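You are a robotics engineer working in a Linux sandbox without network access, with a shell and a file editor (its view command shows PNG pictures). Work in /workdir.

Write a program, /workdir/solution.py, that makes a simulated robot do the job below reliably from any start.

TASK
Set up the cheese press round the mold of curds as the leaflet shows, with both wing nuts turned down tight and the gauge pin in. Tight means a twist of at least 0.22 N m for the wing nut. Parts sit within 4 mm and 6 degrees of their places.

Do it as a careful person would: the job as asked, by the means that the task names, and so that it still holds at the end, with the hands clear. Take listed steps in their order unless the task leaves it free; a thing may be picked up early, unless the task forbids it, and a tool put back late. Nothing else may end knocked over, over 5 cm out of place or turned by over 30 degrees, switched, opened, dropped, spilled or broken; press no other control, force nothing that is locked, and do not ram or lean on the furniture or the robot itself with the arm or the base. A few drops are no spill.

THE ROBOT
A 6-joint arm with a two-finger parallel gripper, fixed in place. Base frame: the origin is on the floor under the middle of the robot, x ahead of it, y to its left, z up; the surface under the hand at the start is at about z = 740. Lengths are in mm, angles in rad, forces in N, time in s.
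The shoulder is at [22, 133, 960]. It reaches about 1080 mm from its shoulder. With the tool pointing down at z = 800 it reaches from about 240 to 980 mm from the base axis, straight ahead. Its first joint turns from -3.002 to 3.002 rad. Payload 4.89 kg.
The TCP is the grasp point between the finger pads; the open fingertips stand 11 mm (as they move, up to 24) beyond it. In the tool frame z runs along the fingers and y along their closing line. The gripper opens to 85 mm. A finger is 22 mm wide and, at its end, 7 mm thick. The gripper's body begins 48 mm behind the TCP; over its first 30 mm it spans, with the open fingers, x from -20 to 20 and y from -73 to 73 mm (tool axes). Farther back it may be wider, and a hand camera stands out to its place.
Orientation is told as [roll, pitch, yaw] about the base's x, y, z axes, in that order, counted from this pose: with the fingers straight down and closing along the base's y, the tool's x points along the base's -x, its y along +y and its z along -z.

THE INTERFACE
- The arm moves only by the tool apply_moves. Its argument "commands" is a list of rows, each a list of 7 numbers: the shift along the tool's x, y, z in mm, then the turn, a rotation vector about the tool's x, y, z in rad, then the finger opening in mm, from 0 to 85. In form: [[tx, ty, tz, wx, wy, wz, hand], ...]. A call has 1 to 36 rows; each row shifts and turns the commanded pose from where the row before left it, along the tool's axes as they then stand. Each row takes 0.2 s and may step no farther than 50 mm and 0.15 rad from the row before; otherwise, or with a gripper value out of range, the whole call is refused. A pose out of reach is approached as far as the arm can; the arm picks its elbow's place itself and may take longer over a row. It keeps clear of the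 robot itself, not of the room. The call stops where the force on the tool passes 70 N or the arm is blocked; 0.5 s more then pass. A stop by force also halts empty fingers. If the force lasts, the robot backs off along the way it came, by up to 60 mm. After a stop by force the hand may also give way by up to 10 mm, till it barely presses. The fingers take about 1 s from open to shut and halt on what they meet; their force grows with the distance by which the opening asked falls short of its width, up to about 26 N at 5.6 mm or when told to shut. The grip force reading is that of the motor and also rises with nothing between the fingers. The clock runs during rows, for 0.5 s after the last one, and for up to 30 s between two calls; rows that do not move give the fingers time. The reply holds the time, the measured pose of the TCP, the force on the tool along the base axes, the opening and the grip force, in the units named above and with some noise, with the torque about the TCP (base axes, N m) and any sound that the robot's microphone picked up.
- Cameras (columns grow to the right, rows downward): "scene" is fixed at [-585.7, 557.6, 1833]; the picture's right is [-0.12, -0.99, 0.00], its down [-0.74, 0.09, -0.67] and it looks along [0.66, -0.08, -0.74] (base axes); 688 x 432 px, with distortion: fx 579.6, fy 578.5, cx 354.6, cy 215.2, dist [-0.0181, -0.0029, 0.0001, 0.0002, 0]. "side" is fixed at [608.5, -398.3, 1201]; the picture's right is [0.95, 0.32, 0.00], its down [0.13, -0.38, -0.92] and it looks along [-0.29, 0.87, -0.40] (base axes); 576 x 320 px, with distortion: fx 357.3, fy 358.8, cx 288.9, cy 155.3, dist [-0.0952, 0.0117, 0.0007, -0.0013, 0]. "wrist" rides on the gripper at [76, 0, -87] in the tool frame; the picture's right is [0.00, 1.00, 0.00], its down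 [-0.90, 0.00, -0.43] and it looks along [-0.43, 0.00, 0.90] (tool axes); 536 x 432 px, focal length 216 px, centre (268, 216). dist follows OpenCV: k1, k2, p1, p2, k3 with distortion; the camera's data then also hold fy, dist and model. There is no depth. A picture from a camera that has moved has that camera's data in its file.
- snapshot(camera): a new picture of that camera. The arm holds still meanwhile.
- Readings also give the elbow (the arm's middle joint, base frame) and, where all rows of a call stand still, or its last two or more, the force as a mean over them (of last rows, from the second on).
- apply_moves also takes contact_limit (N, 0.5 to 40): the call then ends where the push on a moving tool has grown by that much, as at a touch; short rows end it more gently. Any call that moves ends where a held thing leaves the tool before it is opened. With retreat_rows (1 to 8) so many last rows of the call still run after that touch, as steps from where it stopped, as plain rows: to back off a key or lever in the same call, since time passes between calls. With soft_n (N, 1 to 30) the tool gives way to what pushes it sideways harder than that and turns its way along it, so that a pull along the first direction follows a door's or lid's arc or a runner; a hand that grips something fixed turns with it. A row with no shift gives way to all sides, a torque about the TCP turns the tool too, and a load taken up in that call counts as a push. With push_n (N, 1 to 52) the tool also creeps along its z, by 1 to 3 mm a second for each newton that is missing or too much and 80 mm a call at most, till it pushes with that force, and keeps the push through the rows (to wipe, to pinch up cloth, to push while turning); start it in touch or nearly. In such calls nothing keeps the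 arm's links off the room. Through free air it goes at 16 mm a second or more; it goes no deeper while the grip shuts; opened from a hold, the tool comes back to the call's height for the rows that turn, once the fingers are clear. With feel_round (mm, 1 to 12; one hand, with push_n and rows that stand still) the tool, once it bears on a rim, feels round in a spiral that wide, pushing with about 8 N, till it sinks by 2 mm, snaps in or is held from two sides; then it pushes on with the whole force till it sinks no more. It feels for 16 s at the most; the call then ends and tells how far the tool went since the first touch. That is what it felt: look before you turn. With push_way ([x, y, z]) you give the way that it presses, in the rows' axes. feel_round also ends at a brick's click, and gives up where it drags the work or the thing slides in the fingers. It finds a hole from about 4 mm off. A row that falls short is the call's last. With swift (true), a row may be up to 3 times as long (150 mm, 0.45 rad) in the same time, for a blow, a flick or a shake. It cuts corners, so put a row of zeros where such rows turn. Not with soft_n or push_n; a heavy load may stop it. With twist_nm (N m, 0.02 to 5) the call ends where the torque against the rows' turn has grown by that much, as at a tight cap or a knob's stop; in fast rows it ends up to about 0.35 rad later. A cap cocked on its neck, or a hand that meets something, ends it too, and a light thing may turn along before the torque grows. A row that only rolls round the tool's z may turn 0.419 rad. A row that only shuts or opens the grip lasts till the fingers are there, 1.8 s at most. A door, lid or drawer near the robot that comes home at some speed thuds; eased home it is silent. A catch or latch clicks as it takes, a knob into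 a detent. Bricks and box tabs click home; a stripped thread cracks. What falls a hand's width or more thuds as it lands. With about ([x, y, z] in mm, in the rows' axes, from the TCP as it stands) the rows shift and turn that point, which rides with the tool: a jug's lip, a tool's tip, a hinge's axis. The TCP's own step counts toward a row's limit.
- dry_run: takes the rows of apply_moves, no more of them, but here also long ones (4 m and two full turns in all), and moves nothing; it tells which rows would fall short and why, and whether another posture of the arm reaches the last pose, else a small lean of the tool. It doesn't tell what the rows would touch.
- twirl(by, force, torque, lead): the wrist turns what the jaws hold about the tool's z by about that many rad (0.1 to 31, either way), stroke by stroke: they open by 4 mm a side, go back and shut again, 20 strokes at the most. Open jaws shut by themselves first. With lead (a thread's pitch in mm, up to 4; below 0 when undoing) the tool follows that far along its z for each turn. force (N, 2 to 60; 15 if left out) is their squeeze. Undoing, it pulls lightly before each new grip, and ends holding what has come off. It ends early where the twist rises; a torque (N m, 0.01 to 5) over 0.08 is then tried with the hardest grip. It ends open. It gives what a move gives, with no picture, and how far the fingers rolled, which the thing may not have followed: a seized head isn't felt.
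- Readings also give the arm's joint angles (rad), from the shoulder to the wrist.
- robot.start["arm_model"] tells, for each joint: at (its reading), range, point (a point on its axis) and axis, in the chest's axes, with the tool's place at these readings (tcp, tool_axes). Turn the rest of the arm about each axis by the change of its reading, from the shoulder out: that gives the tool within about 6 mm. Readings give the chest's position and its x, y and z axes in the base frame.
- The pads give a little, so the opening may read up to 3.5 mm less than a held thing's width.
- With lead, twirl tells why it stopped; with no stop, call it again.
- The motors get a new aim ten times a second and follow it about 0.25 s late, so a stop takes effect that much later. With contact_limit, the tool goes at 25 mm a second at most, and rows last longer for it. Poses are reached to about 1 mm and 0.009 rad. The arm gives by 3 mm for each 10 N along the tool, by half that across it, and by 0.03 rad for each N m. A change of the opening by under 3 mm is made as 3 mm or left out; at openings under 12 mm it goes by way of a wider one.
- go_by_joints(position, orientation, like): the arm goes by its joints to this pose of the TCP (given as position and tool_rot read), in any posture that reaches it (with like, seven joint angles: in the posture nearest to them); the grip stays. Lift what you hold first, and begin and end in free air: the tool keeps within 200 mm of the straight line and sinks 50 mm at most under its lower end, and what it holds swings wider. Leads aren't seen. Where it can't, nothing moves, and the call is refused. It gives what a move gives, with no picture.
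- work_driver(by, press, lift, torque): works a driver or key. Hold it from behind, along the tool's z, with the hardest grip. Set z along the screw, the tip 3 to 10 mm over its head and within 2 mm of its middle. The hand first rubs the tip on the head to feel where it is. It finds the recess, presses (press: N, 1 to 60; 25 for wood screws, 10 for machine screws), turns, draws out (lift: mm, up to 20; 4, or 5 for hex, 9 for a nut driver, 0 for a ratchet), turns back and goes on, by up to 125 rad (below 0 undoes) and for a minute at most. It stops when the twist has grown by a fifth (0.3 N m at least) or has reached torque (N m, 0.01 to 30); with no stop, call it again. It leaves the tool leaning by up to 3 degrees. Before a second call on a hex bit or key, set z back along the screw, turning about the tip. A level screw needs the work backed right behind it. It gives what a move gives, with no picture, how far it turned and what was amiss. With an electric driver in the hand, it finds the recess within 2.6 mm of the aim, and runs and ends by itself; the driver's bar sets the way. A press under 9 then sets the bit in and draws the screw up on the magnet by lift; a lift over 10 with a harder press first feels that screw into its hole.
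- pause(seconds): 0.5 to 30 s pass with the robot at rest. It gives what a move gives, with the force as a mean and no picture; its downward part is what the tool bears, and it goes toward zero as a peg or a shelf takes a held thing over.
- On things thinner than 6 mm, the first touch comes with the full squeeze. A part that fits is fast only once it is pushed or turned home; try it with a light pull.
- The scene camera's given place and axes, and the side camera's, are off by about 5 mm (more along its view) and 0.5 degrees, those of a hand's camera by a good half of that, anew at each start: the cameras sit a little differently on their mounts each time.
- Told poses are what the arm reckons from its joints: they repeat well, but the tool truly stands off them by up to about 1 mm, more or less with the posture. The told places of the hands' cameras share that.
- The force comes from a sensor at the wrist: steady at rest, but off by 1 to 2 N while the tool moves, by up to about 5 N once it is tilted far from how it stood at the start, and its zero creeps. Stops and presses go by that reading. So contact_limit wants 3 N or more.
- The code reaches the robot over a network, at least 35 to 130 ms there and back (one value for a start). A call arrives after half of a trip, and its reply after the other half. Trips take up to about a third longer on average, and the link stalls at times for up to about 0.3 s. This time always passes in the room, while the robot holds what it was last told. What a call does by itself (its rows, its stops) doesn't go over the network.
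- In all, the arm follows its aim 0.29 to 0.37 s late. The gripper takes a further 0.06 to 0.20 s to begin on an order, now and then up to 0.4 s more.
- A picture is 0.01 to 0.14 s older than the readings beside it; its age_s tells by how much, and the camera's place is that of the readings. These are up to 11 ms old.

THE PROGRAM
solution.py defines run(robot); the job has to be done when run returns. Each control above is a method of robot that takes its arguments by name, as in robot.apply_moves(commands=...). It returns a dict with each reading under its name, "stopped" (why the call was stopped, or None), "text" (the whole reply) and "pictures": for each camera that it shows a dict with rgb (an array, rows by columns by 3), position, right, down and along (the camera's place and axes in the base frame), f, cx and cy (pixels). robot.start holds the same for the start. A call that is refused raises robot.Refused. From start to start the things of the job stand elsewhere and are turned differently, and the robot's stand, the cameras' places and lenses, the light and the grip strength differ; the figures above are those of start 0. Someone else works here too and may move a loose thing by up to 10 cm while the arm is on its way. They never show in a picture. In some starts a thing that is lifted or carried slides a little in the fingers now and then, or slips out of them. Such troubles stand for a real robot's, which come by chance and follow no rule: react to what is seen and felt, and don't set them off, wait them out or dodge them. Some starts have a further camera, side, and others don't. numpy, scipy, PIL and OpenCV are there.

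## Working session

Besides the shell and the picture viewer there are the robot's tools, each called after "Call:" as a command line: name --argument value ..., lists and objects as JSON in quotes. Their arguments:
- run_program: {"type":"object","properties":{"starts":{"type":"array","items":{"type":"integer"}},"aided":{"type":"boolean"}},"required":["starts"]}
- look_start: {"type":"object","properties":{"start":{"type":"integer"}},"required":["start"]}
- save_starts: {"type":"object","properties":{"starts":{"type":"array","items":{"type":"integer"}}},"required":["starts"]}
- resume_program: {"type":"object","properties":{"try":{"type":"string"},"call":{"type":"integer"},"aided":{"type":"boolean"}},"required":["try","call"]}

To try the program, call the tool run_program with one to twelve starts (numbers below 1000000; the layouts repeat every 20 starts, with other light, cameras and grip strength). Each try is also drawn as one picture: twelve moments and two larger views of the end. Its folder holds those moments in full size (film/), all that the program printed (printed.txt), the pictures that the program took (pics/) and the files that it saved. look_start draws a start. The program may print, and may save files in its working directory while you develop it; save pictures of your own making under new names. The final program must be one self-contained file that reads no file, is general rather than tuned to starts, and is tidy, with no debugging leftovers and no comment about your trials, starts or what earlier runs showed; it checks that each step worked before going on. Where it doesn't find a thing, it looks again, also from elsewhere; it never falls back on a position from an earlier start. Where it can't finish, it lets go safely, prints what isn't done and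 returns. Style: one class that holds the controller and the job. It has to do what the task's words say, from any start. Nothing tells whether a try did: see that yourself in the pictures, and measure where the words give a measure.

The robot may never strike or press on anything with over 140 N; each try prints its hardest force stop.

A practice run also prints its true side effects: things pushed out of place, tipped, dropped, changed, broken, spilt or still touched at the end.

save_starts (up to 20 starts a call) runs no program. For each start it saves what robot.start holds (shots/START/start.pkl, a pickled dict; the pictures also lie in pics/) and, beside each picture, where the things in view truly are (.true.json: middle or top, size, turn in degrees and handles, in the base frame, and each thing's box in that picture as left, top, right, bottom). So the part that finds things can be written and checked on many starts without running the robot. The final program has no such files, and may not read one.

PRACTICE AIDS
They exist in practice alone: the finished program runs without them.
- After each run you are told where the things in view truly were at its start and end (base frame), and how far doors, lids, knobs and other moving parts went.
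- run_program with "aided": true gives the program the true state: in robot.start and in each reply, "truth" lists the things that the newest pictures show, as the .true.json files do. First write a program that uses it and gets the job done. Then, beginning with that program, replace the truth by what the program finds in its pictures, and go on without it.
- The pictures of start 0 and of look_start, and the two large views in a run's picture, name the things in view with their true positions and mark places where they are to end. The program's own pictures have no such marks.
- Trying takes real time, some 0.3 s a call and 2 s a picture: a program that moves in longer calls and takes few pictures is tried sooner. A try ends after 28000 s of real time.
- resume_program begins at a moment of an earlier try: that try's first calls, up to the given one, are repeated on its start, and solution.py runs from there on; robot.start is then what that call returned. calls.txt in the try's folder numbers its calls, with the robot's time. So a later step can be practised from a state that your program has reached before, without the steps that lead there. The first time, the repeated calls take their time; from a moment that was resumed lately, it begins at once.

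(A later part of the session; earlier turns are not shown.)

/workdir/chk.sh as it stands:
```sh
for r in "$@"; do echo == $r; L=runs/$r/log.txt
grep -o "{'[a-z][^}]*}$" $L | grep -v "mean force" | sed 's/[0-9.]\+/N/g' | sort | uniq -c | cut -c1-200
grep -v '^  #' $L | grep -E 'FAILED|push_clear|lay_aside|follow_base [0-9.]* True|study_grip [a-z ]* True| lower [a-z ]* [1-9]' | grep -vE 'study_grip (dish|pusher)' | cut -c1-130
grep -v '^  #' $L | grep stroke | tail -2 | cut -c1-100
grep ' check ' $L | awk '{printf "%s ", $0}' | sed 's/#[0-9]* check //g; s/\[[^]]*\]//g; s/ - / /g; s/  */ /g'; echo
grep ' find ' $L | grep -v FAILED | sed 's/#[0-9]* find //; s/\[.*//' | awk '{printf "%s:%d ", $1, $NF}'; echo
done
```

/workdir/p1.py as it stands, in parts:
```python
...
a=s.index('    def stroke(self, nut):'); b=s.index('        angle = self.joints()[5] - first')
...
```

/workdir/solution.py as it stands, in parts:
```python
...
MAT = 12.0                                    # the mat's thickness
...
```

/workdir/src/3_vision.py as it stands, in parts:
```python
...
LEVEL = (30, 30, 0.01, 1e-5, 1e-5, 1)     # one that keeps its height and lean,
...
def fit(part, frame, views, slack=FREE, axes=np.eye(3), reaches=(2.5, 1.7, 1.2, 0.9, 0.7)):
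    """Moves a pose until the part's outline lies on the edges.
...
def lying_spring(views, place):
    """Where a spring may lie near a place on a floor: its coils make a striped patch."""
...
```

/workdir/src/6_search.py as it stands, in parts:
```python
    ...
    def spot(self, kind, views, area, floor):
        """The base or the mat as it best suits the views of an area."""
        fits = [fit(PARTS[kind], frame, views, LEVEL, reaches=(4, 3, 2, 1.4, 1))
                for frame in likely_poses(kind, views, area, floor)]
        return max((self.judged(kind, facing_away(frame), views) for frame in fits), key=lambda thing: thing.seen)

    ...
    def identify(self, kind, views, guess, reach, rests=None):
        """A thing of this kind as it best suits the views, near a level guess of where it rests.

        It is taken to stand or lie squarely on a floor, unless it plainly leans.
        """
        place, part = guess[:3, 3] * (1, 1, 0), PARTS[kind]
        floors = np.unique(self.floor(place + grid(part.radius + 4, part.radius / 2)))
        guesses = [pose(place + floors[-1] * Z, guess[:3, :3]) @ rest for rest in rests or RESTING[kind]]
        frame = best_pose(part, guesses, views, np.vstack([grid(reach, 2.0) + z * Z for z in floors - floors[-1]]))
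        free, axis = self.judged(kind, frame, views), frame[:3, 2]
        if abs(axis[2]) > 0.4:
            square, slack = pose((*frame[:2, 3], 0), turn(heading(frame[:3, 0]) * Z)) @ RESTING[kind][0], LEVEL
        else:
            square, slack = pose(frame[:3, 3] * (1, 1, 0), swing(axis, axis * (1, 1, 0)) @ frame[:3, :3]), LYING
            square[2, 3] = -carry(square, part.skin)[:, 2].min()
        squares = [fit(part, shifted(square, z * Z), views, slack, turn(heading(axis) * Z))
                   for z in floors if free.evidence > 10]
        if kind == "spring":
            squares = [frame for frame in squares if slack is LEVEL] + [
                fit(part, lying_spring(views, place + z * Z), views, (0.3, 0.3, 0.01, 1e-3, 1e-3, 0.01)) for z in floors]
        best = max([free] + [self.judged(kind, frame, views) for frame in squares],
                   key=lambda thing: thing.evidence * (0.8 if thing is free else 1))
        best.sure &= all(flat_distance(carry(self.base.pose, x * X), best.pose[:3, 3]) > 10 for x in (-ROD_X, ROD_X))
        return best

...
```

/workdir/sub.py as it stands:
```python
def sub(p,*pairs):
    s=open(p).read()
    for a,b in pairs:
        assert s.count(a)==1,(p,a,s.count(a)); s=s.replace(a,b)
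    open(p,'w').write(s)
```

```bash
cd /workdir; bash chk.sh 039_start111 039_start115 039_start116 039_start105 2>&1 | cut -c1-400
```

```text
== 039_start111
#153 lower follower 4 1.83 [-0.41 -0.61  0.  ]
#556 stroke -1.06 0.56 0.80 31.99 True
#572 stroke -1.96 0.94 1.00 32.37 True
dish 0.64 0.47 mold 0.70 0.60 follower 0.69 0.38 pusher 0.72 0.62 press bar 0.84 0.63 seat 0.68 0.59 seat 0.70 0.61 spring 0.50 0.32 spring 0.48 0.33 top bar 0.84 0.74 collar 0.66 0.59 collar 0.67 0.61 nut 0.55 0.37 nut 0.55 0.39 pin 0.63 0.52 
dish:477 mold:325 follower:159 pusher:91 press:360 seat:72 seat:82 spring:93 spring:127 top:433 collar:67 collar:77 nut:59 nut:71 pin:83 
== 039_start115
#186 lower press bar 1 -0.28 [-0.75  0.28  0.  ]
#272 lower spring 1 -1.33 [ 0.62 -1.13  0.  ]
#463 lay_aside nut [443.44 307.58 751.81] False
#567 stroke -1.92 0.93 1.30 32.35 True
#580 stroke -1.60 0.55 1.28 31.98 True
dish 0.68 0.54 mold 0.70 0.60 follower 0.67 0.55 pusher 0.73 0.62 press bar 0.84 0.74 seat 0.70 0.61 seat 0.70 0.61 spring 0.49 0.36 spring 0.48 0.32 top bar 0.85 0.76 collar 0.67 0.57 collar 0.69 0.58 nut 0.56 0.35 nut 0.58 0.41 pin 0.63 0.53 
dish:463 mold:333 follower:196 pusher:100 press:453 seat:77 seat:79 spring:95 spring:124 top:496 collar:73 collar:78 nut:73 nut:71 nut:73 pin:85 
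== 039_start116
#191 lower press bar 1 12.72 [0.51 0.08 0.  ]
#505 lower FAILED[the nut doesn't go in] nut 24 4.09 [ 2.03 -1.29  0.  ]
#505 advance FAILED[the nut doesn't go in] nut 880.20 2168.83 85.20
#511 lay_aside nut [690.33 328.35 752.51] False
#526 pick FAILED[the nut doesn't come along] nut z [ 0.  0. -1.] seen 0.49 w 42 30.40 grip [-7.8 -0.  14.6]
#526 take FAILED[the nut doesn't come along] nut 0 0.47
#526 advance FAILED[the nut doesn't come along] nut 919.80 2258.88 86.52
#604 lay_aside nut [619.63 201.07 752.51] False
#704 stroke -1.87 0.63 1.05 32.06 True
#717 stroke -1.76 0.56 0.89 32.01 True
dish 0.65 0.49 mold 0.74 0.65 follower 0.67 0.51 pusher 0.75 0.64 press bar 0.85 0.75 seat 0.70 0.61 seat 0.72 0.61 spring 0.52 0.36 spring 0.48 0.36 top bar 0.82 0.72 collar 0.71 0.61 collar 0.71 0.61 nut 0.61 0.49 nut 0.62 0.52 pin 0.63 0.53 
dish:482 mold:378 follower:159 pusher:130 press:416 seat:77 seat:78 spring:101 spring:110 top:498 collar:81 collar:84 nut:84 nut:73 nut:81 nut:70 nut:79 pin:85 
== 039_start105
#329 study_grip top bar True False 0.46 0.76 [ 0.38 -0.01  0.1 ] [-0.12 -0.05  3.66] [-0.06 -0.46 -0.12]
#544 stroke -1.59 0.54 1.27 31.99 True
#561 stroke -1.89 0.93 1.23 32.37 True
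dish 0.68 0.51 mold 0.74 0.64 follower 0.61 0.49 pusher 0.74 0.64 press bar 0.86 0.76 seat 0.72 0.41 seat 0.70 0.60 spring 0.52 0.39 spring 0.55 0.40 top bar 0.84 0.74 collar 0.67 0.55 collar 0.66 0.57 nut 0.57 0.39 nut 0.61 0.46 pin 0.67 0.56 
dish:540 mold:395 follower:184 pusher:107 press:476 seat:82 seat:80 spring:117 spring:102 top:439 collar:80 collar:78 nut:84 nut:72 pin:84 
```

View /workdir/runs/039_start116/film.png

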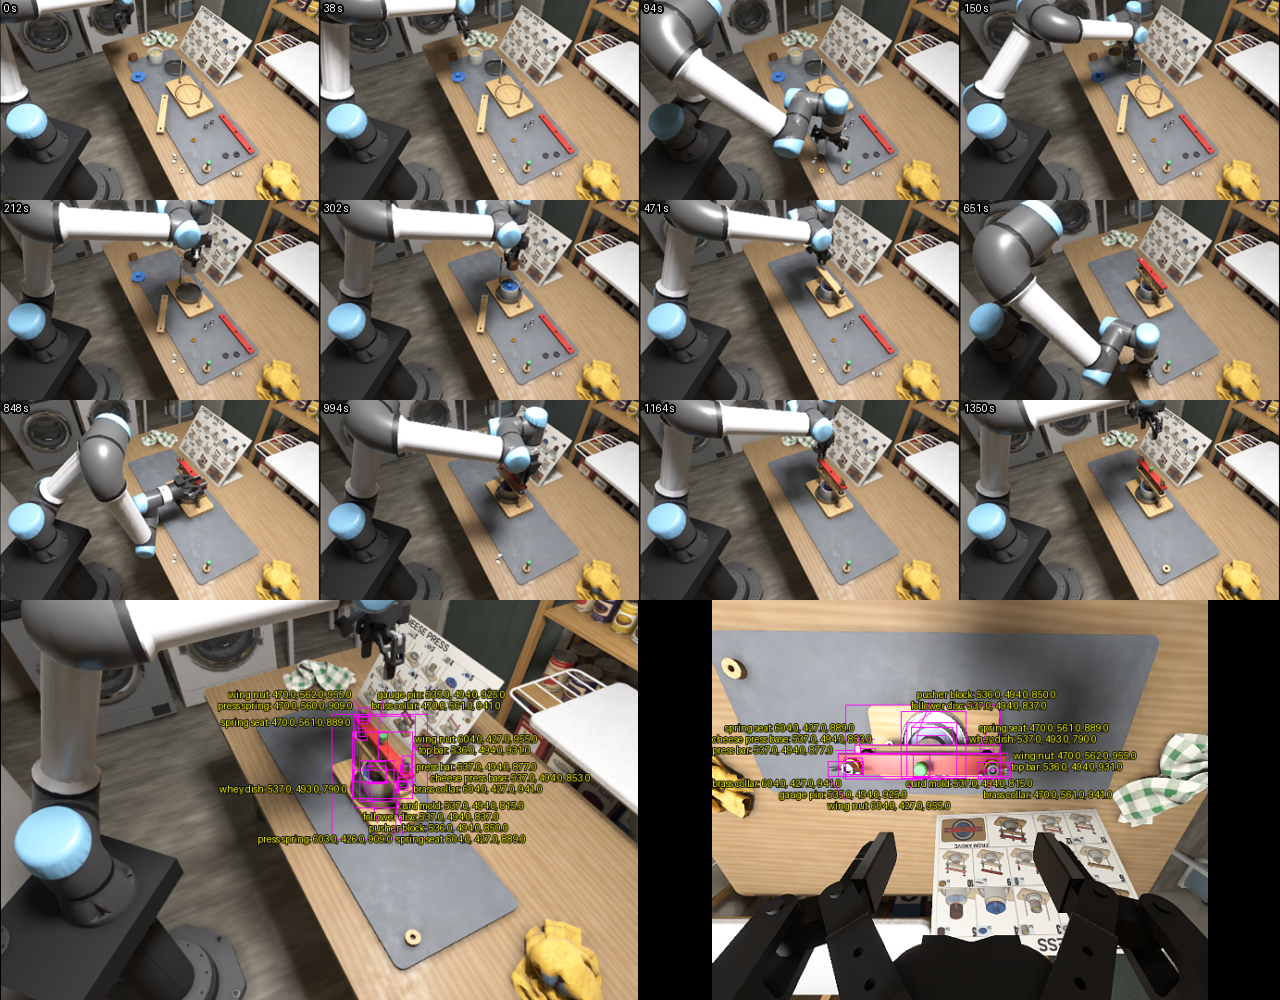

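```bash
cd /workdir && awk '/find nut/{f=1} f' runs/039_start116/log.txt | grep -v "^  #" | cut -c1-190 | head -75; grep -n "#41[0-9] \|#42[0-9] \|#43[0-6] " runs/039_start116/log.txt | grep "  #" | sed -e 's/stopped in row \([0-9]*\):.*/STOP \1/' | cut -c1-200
```

```text
#396 find nut 0.65 84.46 [832.11 158.74 748.82] axis -0.00 - True
#401 reach 3.28 2.14 False [-0.01  0.39  0.35]
#403 pick nut z [-0.  0. -1.] seen 0.49 w 42 42.00 grip [-3.15  0.   16.99]
#403 take nut 0 2.64
#405 study_grip nut False False 0.52 0.54 [-0.7  -0.11  0.  ] [-3.27 -0.08  2.67] [ 0.13 -3.62 -0.58]
#405 shows_press False -122.40
#409 follow_base 0.63 False
#411 study_grip nut False False 0.43 0.47 [ 0.19 -0.3   0.01] [-1.21 -0.16  1.7 ] [ 0.23 -4.28 -0.78]
#411 study_slot 0.29 [[ 0.  0. -0.]] 0.00
#411 aim nut 0 [ 0.7   0.71 -0.01]
#415 tap [588.76 418.45] 10 -3 (2.85 [ 0.08 -0.27])
#419 tap [592. 415.] 6.85 -2.15 (3.99 [-0.14  0.13])
#423 tap [592. 416.] 6.85 -2.15 (2.29 [-0.14  0.74])
#427 tap [591. 417.] 6.29 -2.15 (2.09 [-0.1   0.15])
#430 tap [593. 417.] 6.09 -2.15 (3.89 [-0.3   0.07])
#434 tap [590. 416.] 6.85 -2.15 (2.39 [-0.68 -0.22])
#438 tap [590. 414.] 6.39 -2.15 (3.09 [-0.02  0.14])
#442 tap [593. 415.] 6.85 -2.15 (4.39 [-0.33 -0.16])
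#445 tap [592. 414.] 6.85 -2.15 (3.99 [ 0.29 -0.17])
#448 tap [589. 416.] 6.85 -2.15 (2.09 [ 0.03 -0.37])
#452 tap [592. 418.] 6.09 -2.15 (2.29 [-0.69 -0.25])
#456 tap [591. 415.] 6.29 -2.15 (2.09 [0.36 0.36])
#459 tap [590. 417.] 6.09 -2.15 (2.19 [0.15 0.08])
#463 tap [593. 414.] 6.19 -2.15 (4.09 [-0.25 -0.13])
#466 tap [592. 417.] 6.85 -2.15 (3.79 [-0.02 -0.1 ])
#469 tap [594. 416.] 6.85 -2.15 (4.09 [-0.07  0.07])
#473 tap [591. 416.] 6.85 -2.15 (2.09 [-0.67 -0.32])
#477 tap [591. 413.] 6.09 -2.15 (3.79 [-0.15 -0.33])
#481 tap [590. 415.] 6.85 -2.15 (2.49 [0.11 0.3 ])
#485 tap [590. 417.] 6.49 -2.15 (2.19 [0.41 0.06])
#489 tap [592. 413.] 6.19 -2.15 (4.19 [0.08 0.14])
#493 tap [589. 415.] 6.85 -2.15 (2.19 [ 0.07 -0.08])
#497 tap [590. 413.] 6.19 -2.15 (3.39 [ 0.07 -0.09])
#501 tap [591. 418.] 6.85 -2.15 (2.39 [-0.55 -0.54])
#505 tap [594. 414.] 6.39 -2.15 (4.09 [-0.31  0.01])
#505 lower FAILED[the nut doesn't go in] nut 24 4.09 [ 2.03 -1.29  0.  ]
#505 advance FAILED[the nut doesn't go in] nut 880.20 2168.83 85.20
#511 lay_aside nut [690.33 328.35 752.51] False
#511 recover ?
#517 find nut 0.60 73.48 [567.05 142.33 748.51] axis 0.00 - True
#524 reach 3.11 0.99 True [-0.28 -0.4  -1.29]
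#526 pick FAILED[the nut doesn't come along] nut z [ 0.  0. -1.] seen 0.49 w 42 30.40 grip [-7.8 -0.  14.6]
#526 take FAILED[the nut doesn't come along] nut 0 0.47
#526 advance FAILED[the nut doesn't come along] nut 919.80 2258.88 86.52
#528 recover ?
#534 find nut 0.63 81.83 [693.22 327.97 760.44] axis 0.00 - True
#541 reach 2.72 0.60 True [-0.07 -0.17 -1.03]
#543 pick nut z [-0. -0. -1.] seen 0.61 w 42 41.60 grip [ 3.33  0.   14.66]
#543 take nut 0 1.11
#545 study_grip nut False False 0.54 0.63 [0.23 0.05 0.  ] [-0.57  0.06  1.75] [0.   4.63 0.16]
#545 shows_press False -85.60
#549 follow_base 0.65 False
#551 study_grip nut False False 0.59 0.60 [-0.4  -0.03  0.01] [-1.03 -0.    1.11] [-0.09  1.4   0.39]
#551 study_slot 0.23 [[ 0.  0. -0.]] 0.00
#551 aim nut 0 [0.94 0.33 0.01]
#554 tap [588.76 426.59] 10 -3 (4.16 [-0.2   0.12])
#558 tap [590. 422.] 8.16 -0.84 (0.63 [-4.75  2.79])
#558 lower nut 0 0.63 [-0.27 -0.35  0.  ]
#564 check nut 0.61 0.49 [-0.17 -0.1   0.1 ] [ 94.95  -0.19 182.5 ] -
#568 stroke -1.79 3.14 0.03 3.14 False
#570 stroke -1.80 3.14 0.06 6.28 False
#572 stroke -1.80 3.15 0.05 9.42 False
#574 stroke -1.80 3.15 0.01 12.57 False
#576 stroke -1.80 3.15 0.04 15.72 False
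#578 stroke -1.80 3.15 0.02 18.88 False
#580 turn_down True False -
#580 advance nut 1029.60 2730.97 90.67
#586 scan [ 270. -228.] ()
#592 find nut 0.59 70.10 [585.17 146.82 748.84] axis -0.00 - True
#597 reach 0.60 3.05 False [ 0.08 -0.14  1.11]
#599 pick nut z [-0.    0.02 -1.  ] seen 0.57 w 15 12.80 grip [-7.02 -2.5  22.79]
#604 lay_aside nut [619.63 201.07 752.51] False
#610 find nut 0.62 79.16 [620.88 201.94 761.46] axis -0.00 - True
#618 reach 2.72 0.60 True [ 0.21 -0.19 -1.43]
#620 pick nut z [ 0. -0. -1.] seen 0.51 w 42 40.70 grip [ 3.91 -0.   13.24]
579:  #410 R1569 apply n=13  t=759 p=[592.7 414.4 988.1] r=[-26.9 -89.7  72.3] F=[ 0.9 -2.4  3.6] M=[-0.57  0.34  0.39] w=41.6 g=24 j6=-0.01  
580:  #411 R1569 snap wrist
584:  #412 R1572 apply n=2  t=760 p=[592.3 415.6 974.5] r=[ 46.7 -89.2  -1.2] F=[ 0.7 -2.2  4.2] M=[-0.62  0.41  0.38] w=41.6 g=24 j6=0.01  
585:  #413 R1575 apply n=2  t=761 p=[588.2 418.5 967.7] r=[ 46.5 -89.2  -1.1] F=[ 1.  -2.3  4.2] M=[-0.63  0.39  0.4 ] w=41.6 g=24 j6=0.01  
586:  #414 R1577 apply n=1  t=762 p=[589.2 419.  967.6] r=[ 46.3 -89.2  -0.8] F=[ 0.6 -2.3  4.2] M=[-0.61  0.4   0.36] w=41.6 g=24 j6=0.01  
587:  #415 R1592 apply n=13 {'contact_limit': 4.0} t=765 p=[589.2 418.8 961.1] r=[ 46.7 -89.3  -1.2] F=[ 1.1 -2.8  5.1] M=[-0.63  0.36  0.42] w=41.6 g=24 j6=0.01 STOP 10
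589:  #416 R1601 apply n=1  t=766 p=[589.  418.8 965.6] r=[ 46.1 -89.2  -0.6] F=[ 1.5 -2.2  3.9] M=[-0.59  0.36  0.41] w=41.6 g=23 j6=0.01  
590:  #417 R1604 apply n=2  t=767 p=[592.3 414.7 964.5] r=[ 46.1 -89.2  -0.6] F=[ 0.8 -2.3  3.6] M=[-0.57  0.35  0.37] w=41.6 g=24 j6=0.01  
591:  #418 R1606 apply n=1  t=768 p=[592.3 414.9 965.4] r=[ 46.1 -89.2  -0.6] F=[ 1.  -2.3  3.8] M=[-0.57  0.36  0.39] w=41.6 g=24 j6=0.01  
592:  #419 R1619 apply n=9 {'contact_limit': 4.0} t=770 p=[592.2 415.1 962.2] r=[ 60.8 -89.4 -15.4] F=[ 0.7 -2.8  4.6] M=[-0.55  0.33  0.46] w=41.6 g=24 j6=0.01 STOP 7
594:  #420 R1627 apply n=1  t=771 p=[592.1 414.9 965.3] r=[  9.1 -89.5  36.3] F=[ 0.5 -2.3  3.6] M=[-0.56  0.33  0.33] w=41.6 g=24 j6=-0.00  
595:  #421 R1630 apply n=2  t=772 p=[591.8 415.9 965.3] r=[ 60.9 -89.4 -15. ] F=[ 0.6 -2.8  3.8] M=[-0.59  0.34  0.4 ] w=41.6 g=24 j6=0.01  
596:  #422 R1632 apply n=1  t=773 p=[591.7 416.  965.2] r=[ 60.1 -89.4 -14.6] F=[ 0.6 -2.5  3.5] M=[-0.55  0.31  0.37] w=41.6 g=24 j6=0.01  
597:  #423 R1646 apply n=9 {'contact_limit': 4.0} t=775 p=[591.5 416.7 960.5] r=[ 64.2 -89.3 -18.7] F=[ 1.  -2.2  5. ] M=[-0.56  0.41  0.43] w=41.6 g=24 j6=0.01 STOP 7
599:  #424 R1654 apply n=1  t=776 p=[591.9 415.6 964.3] r=[ 60.2 -89.4 -14.7] F=[ 1.3 -1.9  3.6] M=[-0.58  0.35  0.38] w=41.6 g=24 j6=0.01  
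600:  #425 R1657 apply n=2  t=777 p=[591.1 417.6 964.5] r=[ 17.4 -89.   28.1] F=[ 1.2 -2.3  4. ] M=[-0.6   0.39  0.41] w=41.6 g=24 j6=-0.00  
601:  #426 R1659 apply n=1  t=778 p=[591.6 416.6 964.3] r=[ 60.8 -89.4 -15.3] F=[ 0.8 -2.3  4.1] M=[-0.59  0.38  0.37] w=41.6 g=24 j6=0.01  
602:  #427 R1673 apply n=8 {'contact_limit': 4.0} t=780 p=[591.5 416.8 960.3] r=[ 63.6 -89.3 -18.1] F=[ 0.8 -2.6  5.3] M=[-0.57  0.46  0.42] w=41.6 g=23 j6=0.01 STOP 7
604:  #428 R1679 apply n=1  t=781 p=[591.3 416.8 964.5] r=[ 59.6 -89.4 -14.1] F=[ 1.2 -2.2  4.1] M=[-0.62  0.41  0.42] w=41.6 g=24 j6=0.01  
605:  #429 R1682 apply n=2  t=782 p=[593.5 416.6 964.1] r=[ 59.1 -89.4 -13.7] F=[ 1.2 -2.2  3.7] M=[-0.58  0.36  0.39] w=41.6 g=24 j6=0.01  
606:  #430 R1693 apply n=8 {'contact_limit': 4.0} t=784 p=[593.2 416.7 962.1] r=[ 75.9 -89.5 -30.4] F=[ 1.2 -2.4  4.7] M=[-0.56  0.35  0.43] w=41.6 g=24 j6=0.01 STOP 5
608:  #431 R1700 apply n=1  t=785 p=[593.2 416.6 965.5] r=[ 51.5 -89.   -6. ] F=[ 1.2 -2.1  3.6] M=[-0.57  0.35  0.4 ] w=41.6 g=24 j6=0.01  
609:  #432 R1703 apply n=2  t=786 p=[590.1 415.7 964.3] r=[ 12.  -89.5  33.4] F=[ 1.1 -2.5  3.7] M=[-0.53  0.36  0.42] w=41.6 g=24 j6=-0.00  
610:  #433 R1706 apply n=1  t=787 p=[590.1 416.6 965.4] r=[  8.6 -89.6  36.8] F=[ 1.5 -2.4  3.8] M=[-0.56  0.36  0.47] w=41.6 g=24 j6=-0.00  
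611:  #434 R1723 apply n=9 {'contact_limit': 4.0} t=789 p=[589.5 416.4 960.6] r=[ 17.  -89.7  28.5] F=[ 1.  -2.5  5.6] M=[-0.58  0.39  0.39] w=41.6 g=24 j6=-0.00 STOP 9
613:  #435 R1731 apply n=1  t=790 p=[589.7 416.2 964.7] r=[  8.  -89.6  37.5] F=[ 1.1 -2.   3.2] M=[-0.52  0.31  0.39] w=41.6 g=24 j6=-0.00  
614:  #436 R1735 apply n=2  t=792 p=[590.6 413.5 964.2] r=[ 19.  -89.1  26.5] F=[ 1.  -2.2  3.9] M=[-0.59  0.38  0.36] w=41.6 g=24 j6=-0.00  
```

```bash
cd /workdir && cat build.py; cat src/1_geometry.py src/4_arm.py; python3 build.py final; wc solution.py; awk 'length>120' solution.py | wc -l; python3 -m pyflakes solution.py 2>&1 | head; grep -n "open(\|import \|print(" solution.py
```

```text
import glob,sys
src=''.join(open(f).read() for f in sorted(glob.glob('/workdir/src/[0-9]_*.py')))
src=src.rstrip()+'\n'
open('/workdir/core.py','w').write(src)
if len(sys.argv)>1:
    open('/workdir/solution.py','w').write(src+('' if sys.argv[1]=='final' else '\n\n'+open(sys.argv[1]).read()))
"""Sets up a cheese press round a mold of curds, step by step as its leaflet shows.

Every part is known by its shape and found by fitting that shape to the edges in the hand
camera's pictures. Lengths are in mm, angles in rad, and poses are 4 x 4 matrices.
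"""
from collections import Counter
from contextlib import suppress
from functools import lru_cache
from itertools import islice, product
from types import SimpleNamespace

import cv2
import numpy as np
from scipy.spatial import cKDTree
from scipy.spatial.transform import Rotation

X, Y, Z = np.eye(3)
DOWN = np.diag([-1.0, 1.0, -1.0])       # the tool's axes at zero roll, pitch and yaw
Setback = RuntimeError                  # raised where a step has gone wrong and may be tried anew


# ---------------------------------------------------------------------------- geometry

def unit(vector):
    vector = np.asarray(vector, float)
    return vector / (np.sqrt(np.einsum("...i,...i", vector, vector))[..., None] + 1e-12)


def turn(vector):
    """The rotation matrix of a rotation vector."""
    return cv2.Rodrigues(np.asarray(vector, float))[0]


def rotvec(matrix):
    return Rotation.from_matrix(matrix[:3, :3]).as_rotvec()


def pose(place=(0, 0, 0), axes=np.eye(3)):
    matrix = np.eye(4)
    matrix[:3, :3], matrix[:3, 3] = axes, place
    return matrix


def inverse(frame):
    return pose(-frame[:3, :3].T @ frame[:3, 3], frame[:3, :3].T)


def carry(frame, points):
    """Points given in a frame, in that frame's parent."""
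    return np.asarray(points, float) @ frame[:3, :3].T + frame[:3, 3]


def shifted(frame, by):
    return pose(frame[:3, 3] + by, frame[:3, :3])


def heading(vector):
    return np.arctan2(vector[1], vector[0])


def bearing(angle):
    """The level direction at this angle from x."""
    return np.array([np.cos(angle), np.sin(angle), 0.0])


def angle_between(a, b):
    return np.arccos(np.clip(unit(a) @ unit(b), -1, 1))


def swing(a, b):
    """The smallest rotation that takes direction a to direction b."""
    axis = np.cross(a, b)
    if np.linalg.norm(axis) < 1e-9:
        axis = np.cross(a, unit([0.6, 0.7, 0.1]))
    return turn(unit(axis) * angle_between(a, b))


def flat_distance(a, b):
    return np.hypot(a[0] - b[0], a[1] - b[1])


def facing_away(frame):
    """A level pose, turned round if need be so that its y points away from the robot."""
    return frame @ pose(axes=turn(np.pi * (frame[:2, 1] @ frame[:2, 3] < 0) * Z))


def levelled(frame):
    """The nearest pose whose z is upright or upside down."""
    return pose(frame[:3, 3], swing(frame[:3, 2], np.copysign(1, frame[2, 2]) * Z) @ frame[:3, :3])


def tube(inner, outer, low, high, x=0.0):
    """An upright tube, or with inner = 0 a cylinder."""
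    return SimpleNamespace(inner=inner, outer=outer, low=low, high=high, x=x, planes=None,
                           middle=np.array([x, 0, (low + high) / 2]), radius=np.hypot(outer, (high - low) / 2))


def prism(polygon, low, high, axes=np.eye(3)):
    """A convex polygon (corners anticlockwise) drawn out along the third of the axes."""
    corners = np.array(polygon, float)
    sides = np.roll(corners, -1, axis=0) - corners
    normals = unit(np.c_[sides[:, 1], -sides[:, 0], np.zeros(len(sides))])
    reach = np.r_[(normals[:, :2] * corners).sum(1), high, -low]
    return SimpleNamespace(corners=corners, low=low, high=high, axes=axes, reach=reach[:, None],
                           planes=np.r_[normals, [Z, -Z]] @ axes.T, middle=axes @ (*corners.mean(0), (low + high) / 2),
                           radius=np.hypot(np.linalg.norm(corners - corners.mean(0), axis=1).max(), (high - low) / 2))


def box(x, y, z, chamfer=0.0):
    (x0, x1), (y0, y1), c = sorted(x), sorted(y), chamfer
    corners = [(x0 + c, y0), (x1 - c, y0), (x1, y0 + c), (x1, y1 - c),
               (x1 - c, y1), (x0 + c, y1), (x0, y1 - c), (x0, y0 + c)]
    return prism(corners if c else corners[::2], *sorted(z))


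def pierced(solid, points, sight, skin=0.25):
    """Which of the lines from the points along their sights pass through a solid; both are 3 x n."""
    if solid.planes is not None:
        rate = solid.planes @ sight
        cut = (solid.reach - skin - solid.planes @ points) / rate
        return np.where(rate < 0, cut, 0).max(0) < np.where(rate > 0, cut, 1).min(0)
    ends = ((np.array([[solid.low + skin], [solid.high - skin]]) - points[2]) / sight[2]).clip(0, 1)
    enter, leave, start, step = ends.min(0), ends.max(0), points[:2] - solid.middle[:2, None], sight[:2]
    nearest = (-(start * step).sum(0) / (step * step).sum(0)).clip(enter, leave)
    near, a, b = (np.hypot(*(start + t * step)) for t in (nearest, enter, leave))
    return (enter < leave) & (near < solid.outer - skin) & (np.maximum(a, b) > solid.inner + skin)


def hidden(blockers, points, eye):
    """Which of the points are hidden from the eye by blockers, each of them (solids, pose)."""
    rays, covered = unit(points - eye), np.zeros(len(points), bool)
    for solids, frame in blockers:
        own_eye = (eye - frame[:3, 3]) @ frame[:3, :3]
        for solid in solids:
            way = frame[:3, :3] @ (solid.middle - own_eye)
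            room = way @ way - solid.radius ** 2
            near = np.flatnonzero(~covered & (rays @ way > (np.sqrt(room) if room > 0 else -np.inf)))
            if len(near):
                ends = frame[:3, :3].T @ (points[near] - frame[:3, 3]).T
                covered[near] = pierced(solid, ends, own_eye[:, None] - ends + 1e-9)
    return covered


def distance_to(solids, points):
    """About how far each point lies outside the solids; below zero inside them."""
    nearest = np.full(len(points), np.inf)
    for solid in solids:
        if solid.planes is None:
            radius = np.hypot(points[:, 0] - solid.x, points[:, 1])
            gaps = [radius - solid.outer, solid.inner - radius if solid.inner else -radius - 99,
                    points[:, 2] - solid.high, solid.low - points[:, 2]]
        else:
            gaps = solid.planes @ points.T - solid.reach
        nearest = np.minimum(nearest, np.max(gaps, axis=0))
    return nearest


def circle(radius, z, step, x=0.0):
    """Points on a level circle, each followed by its tangent."""
    angles = np.linspace(0, 2 * np.pi, max(12, int(2 * np.pi * radius / step)), endpoint=False)
    c, s, zero = np.cos(angles), np.sin(angles), np.zeros(len(angles))
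    return np.c_[x + radius * c, radius * s, z + zero, -s, c, zero]


def line(a, b, step):
    """Points on a straight edge, each followed by its tangent."""
    a, b = np.asarray(a, float), np.asarray(b, float)
    count = max(1, round(np.linalg.norm(b - a) / step))
    along = (np.arange(count)[:, None] + 0.5) / count
    return np.c_[a + along * (b - a), np.tile(unit(b - a), (count, 1))]


def rims(solid, step, levels=None):
    """The edges round a solid's two end faces, or round its cuts at other levels."""
    levels = (solid.low, solid.high) if levels is None else levels
    if solid.planes is None:
        return np.vstack([circle(r, z, step, solid.x)
                          for r in (solid.inner, solid.outer) if r for z in levels])
    return np.vstack([line(solid.axes @ (*a, z), solid.axes @ (*b, z), step) for z in levels
                      for a, b in zip(solid.corners, np.roll(solid.corners, -1, axis=0))])


def skin_points(solids, step):
    """Points spread over the solids' sides and tops."""
    points = []
    for solid in solids:
        levels = np.linspace(solid.low, solid.high, 2 + int((solid.high - solid.low) / step))
        points.append(rims(solid, step, levels)[:, :3])
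        if solid.planes is not None or not solid.inner:
            rim = rims(solid, 2 * step, [solid.high])[:, :3]
            middle = rim.mean(0)
            rings = np.linalg.norm(rim - middle, axis=1).min() // (2 * step) + 1
            points += [middle + (rim - middle) * k / rings for k in np.arange(rings)]
    return np.vstack(points)


def shape(solids, step, marks=(), edges=None):
    """A part: its solids, and the edges that show on it, with round marks (radius, z, x)."""
    edges = [rims(solid, step) for solid in solids] if edges is None else edges
    edges = np.vstack(edges + [circle(r, z, min(step, 2.0) if r < 10 else step, x) for r, z, x in marks])
    edges = edges[distance_to(solids, edges[:, :3]) > -0.2]
    skin = skin_points(solids, 5.0)
    return SimpleNamespace(solids=solids, edges=edges, step=step, skin=skin,
                           radius=np.linalg.norm(skin, axis=1).max())


# ---------------------------------------------------------------------------- the arm

SMALLEST = np.r_[1, 1, 1, np.radians([0.5, 0.5, 0.5])]      # the arm's smallest shifts and turns
STANDOFF = 40.0     # from this far the hand has a last look at what it is about to take
HOVER = 26.0        # and from this high above it at the place where that is to go


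def arm_pose(arm, joints):
    """The tool's pose at these joint angles, with a point on each joint's axis and the axes."""
    frame, points, axes = arm.chest, [], []
    for point, axis, change in zip(arm.points, arm.axes, joints - arm.at):
        points.append(carry(frame, point))
        axes.append(frame[:3, :3] @ axis)
        rotation = turn(axis * change)
        frame = frame @ pose(point - rotation @ point, rotation)
    return frame @ arm.tool, np.array(points), np.array(axes)


def arm_joints(arm, tool, near):
    """Joint angles close to the given ones that bring the tool to a pose, or None."""
    joints = np.array(near, float)
    for _ in range(30):
        reached, points, axes = arm_pose(arm, joints)
        rotation = cv2.Rodrigues(tool[:3, :3] @ reached[:3, :3].T)[0].ravel()
        miss = np.r_[(tool[:3, 3] - reached[:3, 3]) / 400, rotation]
        if abs(miss).max() < 1e-3:
            return joints
        rates = np.c_[np.cross(axes, reached[:3, 3] - points) / 400, axes].T
        step = np.linalg.solve(rates.T @ rates + 1e-4 * np.eye(6), rates.T @ miss)
        joints += step / max(1, abs(step).max() / 0.4)
    return None


def arm_balls(arm, joints):
    """Middles and radii of balls that cover the forearm and the wrist."""
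    _, points, axes = arm_pose(arm, joints)
    links = [(points[2], points[3] + 40 * unit(points[3] - points[2]), 44), (points[3] + 50 * axes[3], points[4], 46),
             (points[4] + 25 * axes[4], points[5] - 100 * axes[5], 46), (points[5] - 140 * axes[5], points[5], 46)]
    along = np.linspace(0, 1, 9)[:, None]
    return (np.vstack([a + along * (b - a) for a, b, _ in links]),
            np.repeat([radius for _, _, radius in links], len(along)))


def tool_axes(yaw, pitch=0.0, roll=0.0):
    return turn(yaw * Z) @ turn(pitch * Y) @ turn(roll * X) @ DOWN


def poses_between(start, goal, step=40.0, long_way=False):
    """Poses along a straight move, in steps that one row may take."""
    lean = rotvec(swing(start[:3, 2], goal[:3, 2]))
    twist = rotvec((turn(lean) @ start[:3, :3]).T @ goal[:3, :3])[2]
    twist -= 2 * np.pi * np.sign(twist) * long_way
    shift = goal[:3, 3] - start[:3, 3]
    count = int(np.ceil(max(np.linalg.norm(shift) / step, np.hypot(np.linalg.norm(lean), twist) / 0.14, 1)))
    return [pose(start[:3, 3] + t * shift, turn(t * lean) @ start[:3, :3] @ turn(t * twist * Z))
            for t in np.arange(1, count + 1) / count]

 1706 11106 88339 solution.py
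3
python3.13: No module named pyflakes
6:from collections import Counter
7:from contextlib import suppress
8:from functools import lru_cache
9:from itertools import islice, product
10:from types import SimpleNamespace
12:import cv2
13:import numpy as np
14:from scipy.spatial import cKDTree
15:from scipy.spatial.transform import Rotation
1682:        print(f"Not finished, as {reason}. Not in place: {', '.join(step.kind for step in self.steps_left())}.")
1684:            print("The wing nuts are not both tight.")
```

```bash
cd /workdir && awk 'length>120{print FILENAME": "$0}' src/*.py; python3 - <<'EOF'
import ast,re
s=open('/workdir/solution.py').read(); t=ast.parse(s)
names=[n.name for n in ast.walk(t) if isinstance(n,ast.FunctionDef)]+[x.id for n in t.body if isinstance(n,ast.Assign) for tt in n.targets for x in ast.walk(tt) if isinstance(x,ast.Name)]
print('unused:',[n for n in names if len(re.findall(r'\b%s\b'%n,s))<2])
print('classes:',[n.name for n in ast.walk(t) if isinstance(n,ast.ClassDef)])
for f in ast.walk(t):
    if isinstance(f,ast.FunctionDef):
        st={x.id for x in ast.walk(f) if isinstance(x,ast.Name) and isinstance(x.ctx,ast.Store)}|{a.arg for a in f.args.args}
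        ld={x.id for x in ast.walk(f) if isinstance(x,ast.Name) and isinstance(x.ctx,ast.Load)}
        if st-ld-{'_','self'}: print(f.name,st-ld)
EOF
```

```text
src/3_vision.py:     return [area.cells[top] * (1, 1, 0) + z[top] * Z for top in sorted(tops, key=lambda top: 2 * around[top] - spot[top])]
src/5_control.py:         return lowest > self.table + MAT and not (len(high) and (cKDTree(high).query(middles)[0] < radii + margin).any())
src/6_search.py:                 fit(part, lying_spring(views, place + z * Z), views, (0.3, 0.3, 0.01, 1e-3, 1e-3, 0.01)) for z in floors]
unused: ['run', '__init__']
classes: ['CheesePress']
```

```bash
cd /workdir && cat > /tmp/e.py <<'EOF'
import sys; sys.path.insert(0,'/workdir')
from sub import sub
sub('src/3_vision.py',('''    return [area.cells[top] * (1, 1, 0) + z[top] * Z for top in sorted(tops, key=lambda top: 2 * around[top] - spot[top])]
''','''    tops.sort(key=lambda top: 2 * around[top] - spot[top])
    return [area.cells[top] * (1, 1, 0) + z[top] * Z for top in tops]
'''))
sub('src/5_control.py',('''        return lowest > self.table + MAT and not (len(high) and (cKDTree(high).query(middles)[0] < radii + margin).any())
''','''        too_near = len(high) and (cKDTree(high).query(middles)[0] < radii + margin).any()
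        return lowest > self.table + MAT and not too_near
'''))
sub('src/6_search.py',('''            squares = [frame for frame in squares if slack is LEVEL] + [
                fit(part, lying_spring(views, place + z * Z), views, (0.3, 0.3, 0.01, 1e-3, 1e-3, 0.01)) for z in floors]
''','''            squares = [frame for frame in squares if slack is LEVEL] + [
                fit(part, lying_spring(views, place + z * Z), views, (0.3, 0.3, 0.01, 1e-3, 1e-3, 0.01))
                for z in floors]
'''))
EOF
python3 /tmp/e.py && python3 build.py final && python3 -c "import solution" && python3 o25.py 18 | cut -c1-150; tail -8 solution.py; cp solution.py final_v1.py
```

```text
18 28s 1451 seat: cost1.5/w26 short6/z-0.7/w1015 | collar: cost1.6/w22 short6/z-0.0/w852 | nut: cost2.8/w15 ASIDE cost1.5/w42 short0/z-0.0/w864 | nut:
                if setbacks[stage] > 7:
                    self.give_up(setback)
                    break
        self.shift(max(0, self.table + 380 - self.tool()[2, 3]) * Z)


def run(robot):
    CheesePress(robot).work()
```

Call:
run_program --starts '[218,207,301,419]'

```text
start 218: the program ran to its end; ended at 1191 s after 615 calls; force stops 0; side effects: none; picture: runs/040_start218/film.png
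truly, at the start (base frame, mm): cheese press base middle [361.0, 601.0, 853.0], turned -45.0 degrees; whey dish middle [230.0, 796.0, 763.0], turned -45.0 degrees; curd mold middle [88.0, 838.0, 784.0], turned -45.0 degrees; follower disc middle [117.0, 689.0, 766.0], turned -45.0 degrees; pusher block middle [-32.0, 783.0, 771.0], turned -25.0 degrees; press bar middle [254.0, 495.0, 760.0], turned -45.0 degrees; top bar middle [626.0, 456.0, 758.0], turned -45.0 degrees; spring seat middle [474.0, 337.0, 756.0], turned 152.0 degrees; press spring middle [566.0, 410.0, 768.0], turned -69.0 degrees; brass collar middle [519.0, 158.0, 751.0], turned 0.0 degrees; spring seat middle [381.0, 297.0, 752.0], turned 10.0 degrees; press spring middle [638.0, 287.0, 768.0], turned 18.0 degrees; brass collar middle [511.0, 268.0, 756.0], turned 40.0 degrees; gauge pin middle [530.0, 241.0, 792.0], turned -45.0 degrees; wing nut middle [439.0, 255.0, 760.0], turned 9.0 degrees; wing nut middle [557.0, 190.0, 750.0], turned -65.0 degrees
truly, at the end (base frame, mm): cheese press base middle [361.0, 601.0, 853.0], turned -45.0 degrees; whey dish middle [360.0, 602.0, 790.0], turned -65.0 degrees; curd mold middle [362.0, 602.0, 815.0], turned -58.0 degrees; follower disc middle [362.0, 602.0, 837.0], turned -90.0 degrees; pusher block middle [362.0, 602.0, 850.0], turned -64.0 degrees; press bar middle [360.0, 601.0, 877.0], turned -45.0 degrees; top bar middle [360.0, 602.0, 931.0], turned -45.0 degrees; spring seat middle [428.0, 534.0, 889.0], turned 170.0 degrees; press spring middle [293.0, 668.0, 909.0], turned -14.0 degrees; brass collar middle [427.0, 533.0, 941.0], turned 1.0 degrees; spring seat middle [294.0, 668.0, 889.0], turned 172.0 degrees; press spring middle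 [427.0, 534.0, 909.0], turned 51.0 degrees; brass collar middle [293.0, 668.0, 941.0], turned 130.0 degrees; gauge pin middle [361.0, 602.0, 925.0], turned 20.0 degrees; wing nut middle [428.0, 534.0, 955.0], turned 89.0 degrees; wing nut middle [293.0, 669.0, 955.0], turned 130.0 degrees

start 207: the program ran to its end; ended at 1335 s after 723 calls; force stops 0; side effects: none; picture: runs/040_start207/film.png
truly, at the start (base frame, mm): cheese press base middle [467.0, 495.0, 853.0], turned -45.0 degrees; whey dish middle [336.0, 689.0, 763.0], turned -45.0 degrees; curd mold middle [194.0, 732.0, 784.0], turned -45.0 degrees; follower disc middle [198.0, 571.0, 766.0], turned -72.0 degrees; pusher block middle [88.0, 656.0, 771.0], turned -33.0 degrees; press bar middle [361.0, 389.0, 760.0], turned -45.0 degrees; top bar middle [732.0, 350.0, 758.0], turned -45.0 degrees; spring seat middle [653.0, 360.0, 756.0], turned -77.0 degrees; press spring middle [678.0, 122.0, 768.0], turned -108.0 degrees; brass collar middle [833.0, 241.0, 744.0], turned 38.0 degrees; spring seat middle [659.0, 36.0, 744.0], turned -53.0 degrees; press spring middle [735.0, 214.0, 768.0], turned -176.0 degrees; brass collar middle [694.0, 294.0, 756.0], turned 143.0 degrees; gauge pin middle [636.0, 134.0, 792.0], turned -45.0 degrees; wing nut middle [516.0, 158.0, 750.0], turned 47.0 degrees; wing nut middle [730.0, 147.0, 749.0], turned 72.0 degrees
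truly, at the end (base frame, mm): cheese press base middle [467.0, 495.0, 853.0], turned -45.0 degrees; whey dish middle [468.0, 496.0, 790.0], turned -111.0 degrees; curd mold middle [467.0, 497.0, 815.0], turned -105.0 degrees; follower disc middle [467.0, 498.0, 837.0], turned -75.0 degrees; pusher block middle [466.0, 498.0, 850.0], turned -92.0 degrees; press bar middle [467.0, 495.0, 877.0], turned -45.0 degrees; top bar middle [466.0, 496.0, 931.0], turned -45.0 degrees; spring seat middle [400.0, 562.0, 889.0], turned -58.0 degrees; press spring middle [533.0, 429.0, 909.0], turned -70.0 degrees; brass collar middle [533.0, 428.0, 941.0], turned 38.0 degrees; spring seat middle [533.0, 428.0, 889.0], turned 9.0 degrees; press spring middle [400.0, 564.0, 909.0], turned -162.0 degrees; brass collar middle [400.0, 562.0, 941.0], turned 172.0 degrees; gauge pin middle [467.0, 496.0, 925.0], turned -42.0 degrees; wing nut middle [534.0, 428.0, 955.0], turned 139.0 degrees; wing nut middle [400.0, 563.0, 955.0], turned 76.0 degrees

start 301: the program ran to its end; ended at 1391 s after 785 calls; force stops 0; side effects: none; picture: runs/040_start301/film.png
truly, at the start (base frame, mm): cheese press base middle [396.0, 566.0, 853.0], turned -45.0 degrees; whey dish middle [265.0, 760.0, 763.0], turned -45.0 degrees; curd mold middle [124.0, 803.0, 784.0], turned -45.0 degrees; follower disc middle [87.0, 580.0, 764.0], turned 153.0 degrees; pusher block middle [6.0, 785.0, 768.0], turned 117.0 degrees; press bar middle [337.0, 422.0, 760.0], turned -34.0 degrees; top bar middle [661.0, 421.0, 758.0], turned -45.0 degrees; spring seat middle [675.0, 244.0, 753.0], turned 40.0 degrees; press spring middle [454.0, 301.0, 768.0], turned 149.0 degrees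; brass collar middle [637.0, 282.0, 756.0], turned 127.0 degrees; spring seat middle [598.0, 416.0, 756.0], turned 120.0 degrees; press spring middle [554.0, 158.0, 768.0], turned 135.0 degrees; brass collar middle [706.0, 304.0, 756.0], turned -94.0 degrees; gauge pin middle [566.0, 205.0, 792.0], turned -45.0 degrees; wing nut middle [445.0, 197.0, 749.0], turned -175.0 degrees; wing nut middle [648.0, 198.0, 749.0], turned -89.0 degrees
truly, at the end (base frame, mm): cheese press base middle [396.0, 566.0, 853.0], turned -45.0 degrees; whey dish middle [397.0, 565.0, 790.0], turned -118.0 degrees; curd mold middle [398.0, 564.0, 815.0], turned -55.0 degrees; follower disc middle [397.0, 565.0, 837.0], turned 94.0 degrees; pusher block middle [397.0, 566.0, 850.0], turned 94.0 degrees; press bar middle [397.0, 566.0, 877.0], turned -45.0 degrees; top bar middle [397.0, 565.0, 931.0], turned -45.0 degrees; spring seat middle [329.0, 632.0, 889.0], turned 107.0 degrees; press spring middle [329.0, 633.0, 909.0], turned -161.0 degrees; brass collar middle [329.0, 632.0, 941.0], turned -167.0 degrees; spring seat middle [463.0, 499.0, 889.0], turned 124.0 degrees; press spring middle [463.0, 497.0, 909.0], turned 165.0 degrees; brass collar middle [463.0, 498.0, 941.0], turned -46.0 degrees; gauge pin middle [397.0, 566.0, 925.0], turned 28.0 degrees; wing nut middle [463.0, 499.0, 955.0], turned 159.0 degrees; wing nut middle [329.0, 633.0, 955.0], turned 99.0 degrees

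start 419: the program ran to its end; ended at 1345 s after 722 calls; force stops 0; side effects: none; picture: runs/040_start419/film.png
truly, at the start (base frame, mm): cheese press base middle [467.0, 424.0, 853.0], turned -45.0 degrees; whey dish middle [336.0, 619.0, 763.0], turned -45.0 degrees; curd mold middle [194.0, 661.0, 784.0], turned -45.0 degrees; follower disc middle [200.0, 398.0, 764.0], turned -38.0 degrees; pusher block middle [60.0, 534.0, 767.0], turned 172.0 degrees; press bar middle [407.0, 265.0, 760.0], turned -24.0 degrees; top bar middle [718.0, 311.0, 758.0], turned 145.0 degrees; spring seat middle [496.0, 51.0, 744.0], turned 104.0 degrees; press spring middle [602.0, 146.0, 768.0], turned 165.0 degrees; brass collar middle [471.0, 117.0, 744.0], turned -21.0 degrees; spring seat middle [616.0, 224.0, 756.0], turned -160.0 degrees; press spring middle [787.0, 158.0, 768.0], turned -89.0 degrees; brass collar middle [544.0, 10.0, 744.0], turned 80.0 degrees; gauge pin middle [636.0, 64.0, 792.0], turned -45.0 degrees; wing nut middle [602.0, -14.0, 748.0], turned -58.0 degrees; wing nut middle [694.0, 209.0, 760.0], turned 130.0 degrees
truly, at the end (base frame, mm): cheese press base middle [466.0, 424.0, 853.0], turned -45.0 degrees; whey dish middle [467.0, 424.0, 790.0], turned -105.0 degrees; curd mold middle [466.0, 424.0, 815.0], turned -100.0 degrees; follower disc middle [467.0, 424.0, 837.0], turned -39.0 degrees; pusher block middle [466.0, 425.0, 850.0], turned 108.0 degrees; press bar middle [467.0, 424.0, 877.0], turned -45.0 degrees; top bar middle [467.0, 424.0, 931.0], turned 135.0 degrees; spring seat middle [534.0, 357.0, 889.0], turned 111.0 degrees; press spring middle [399.0, 491.0, 909.0], turned 178.0 degrees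; brass collar middle [399.0, 492.0, 941.0], turned -24.0 degrees; spring seat middle [399.0, 491.0, 889.0], turned -128.0 degrees; press spring middle [533.0, 356.0, 909.0], turned -77.0 degrees; brass collar middle [534.0, 357.0, 941.0], turned 92.0 degrees; gauge pin middle [467.0, 424.0, 925.0], turned 30.0 degrees; wing nut middle [399.0, 491.0, 955.0], turned 151.0 degrees; wing nut middle [534.0, 357.0, 955.0], turned 42.0 degrees
```

```bash
cd /workdir; ls runs/040_start207 runs/040_start207/film | head -40; cat runs/040_*/printed.txt; for r in runs/03[2-49]_*; do echo "$r $(grep -E "check (dish|mold|follower|pusher)" $r/log.txt | sed -E 's/.*check ([a-z]+) .*\[([^]]*)\] \[ *([-0-9.]+) +([-0-9.]+) .*/\1 \3,\4/' | tr '\n' ' ')"; done
```

```text
runs/040_start207:
calls.txt
film
film.png
pics
printed.txt
solution.py

runs/040_start207/film:
00_0s.png
01_37s.png
02_85s.png
03_145s.png
04_217s.png
05_310s.png
06_481s.png
07_660s.png
08_864s.png
09_1011s.png
10_1183s.png
11_1335s.png
runs/032_start43 dish 0.71,-0.96 mold -0.24,0.34 follower 0.52,-0.85 pusher -0.91,0.47 
runs/032_start54 dish 0.56,-0.11 mold -0.44,-0.47 follower 0.39,0.3 pusher -1.,0.65 
runs/032_start60 dish 0.32,-0.9 mold -0.04,0.21 follower 0.92,-0.99 pusher -0.64,0.2 
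runs/032_start86 dish 0.39,-0.38 mold -0.33,-0.2 follower 0.34,0.03 pusher -0.84,1.81 
runs/033_start33 dish -0.41,0.31 mold 0.26,-0.16 follower 1.07,0.67 pusher -0.59,-0.49 
runs/033_start52 dish -0.57,-0.9 mold -0.4,-1.1 follower -0.55,-0.89 pusher -1.6,0.72 
runs/033_start62 dish -1.37,0.82 mold -1.03,0.95 follower 0.34,-0.22 pusher -0.,-0.93 
runs/033_start97 dish -0.3,0.45 mold -1.17,0.9 follower 0.09,-0.9 pusher -1.13,-0. 
runs/034_start45 dish 0.85,-0.19 mold -0.22,0.21 follower -0.27,-0.56 pusher -1.29,-0.61 
runs/034_start50 dish 0.62,0.39 mold 0.23,0.9 follower 0.74,-0.29 pusher -0.82,1.14 
runs/034_start64 dish 1.04,-0.41 mold -0.28,0.78 follower 0.87,0.14 pusher -0.55,0.46 
runs/034_start69 dish 1.08,0.22 mold 2.34,0.22 follower 2.55,0.69 pusher 0.76,1.23 
runs/039_start105 dish 0.68,-0.92 mold -0.12,0.06 follower -0.38,-0.49 pusher -0.88,0.15 
runs/039_start111 dish 0.15,0.7 mold -0.77,1.69 follower 0.32,0.24 pusher -1.52,-0.33 
runs/039_start115 dish 0.36,-0.48 mold 0.19,0.98 follower -0.57,-0.51 pusher -0.39,0.34 
runs/039_start116 dish 0.23,-0.25 mold -0.35,0.21 follower 0.61,0.08 pusher -1.2,0.57 
```

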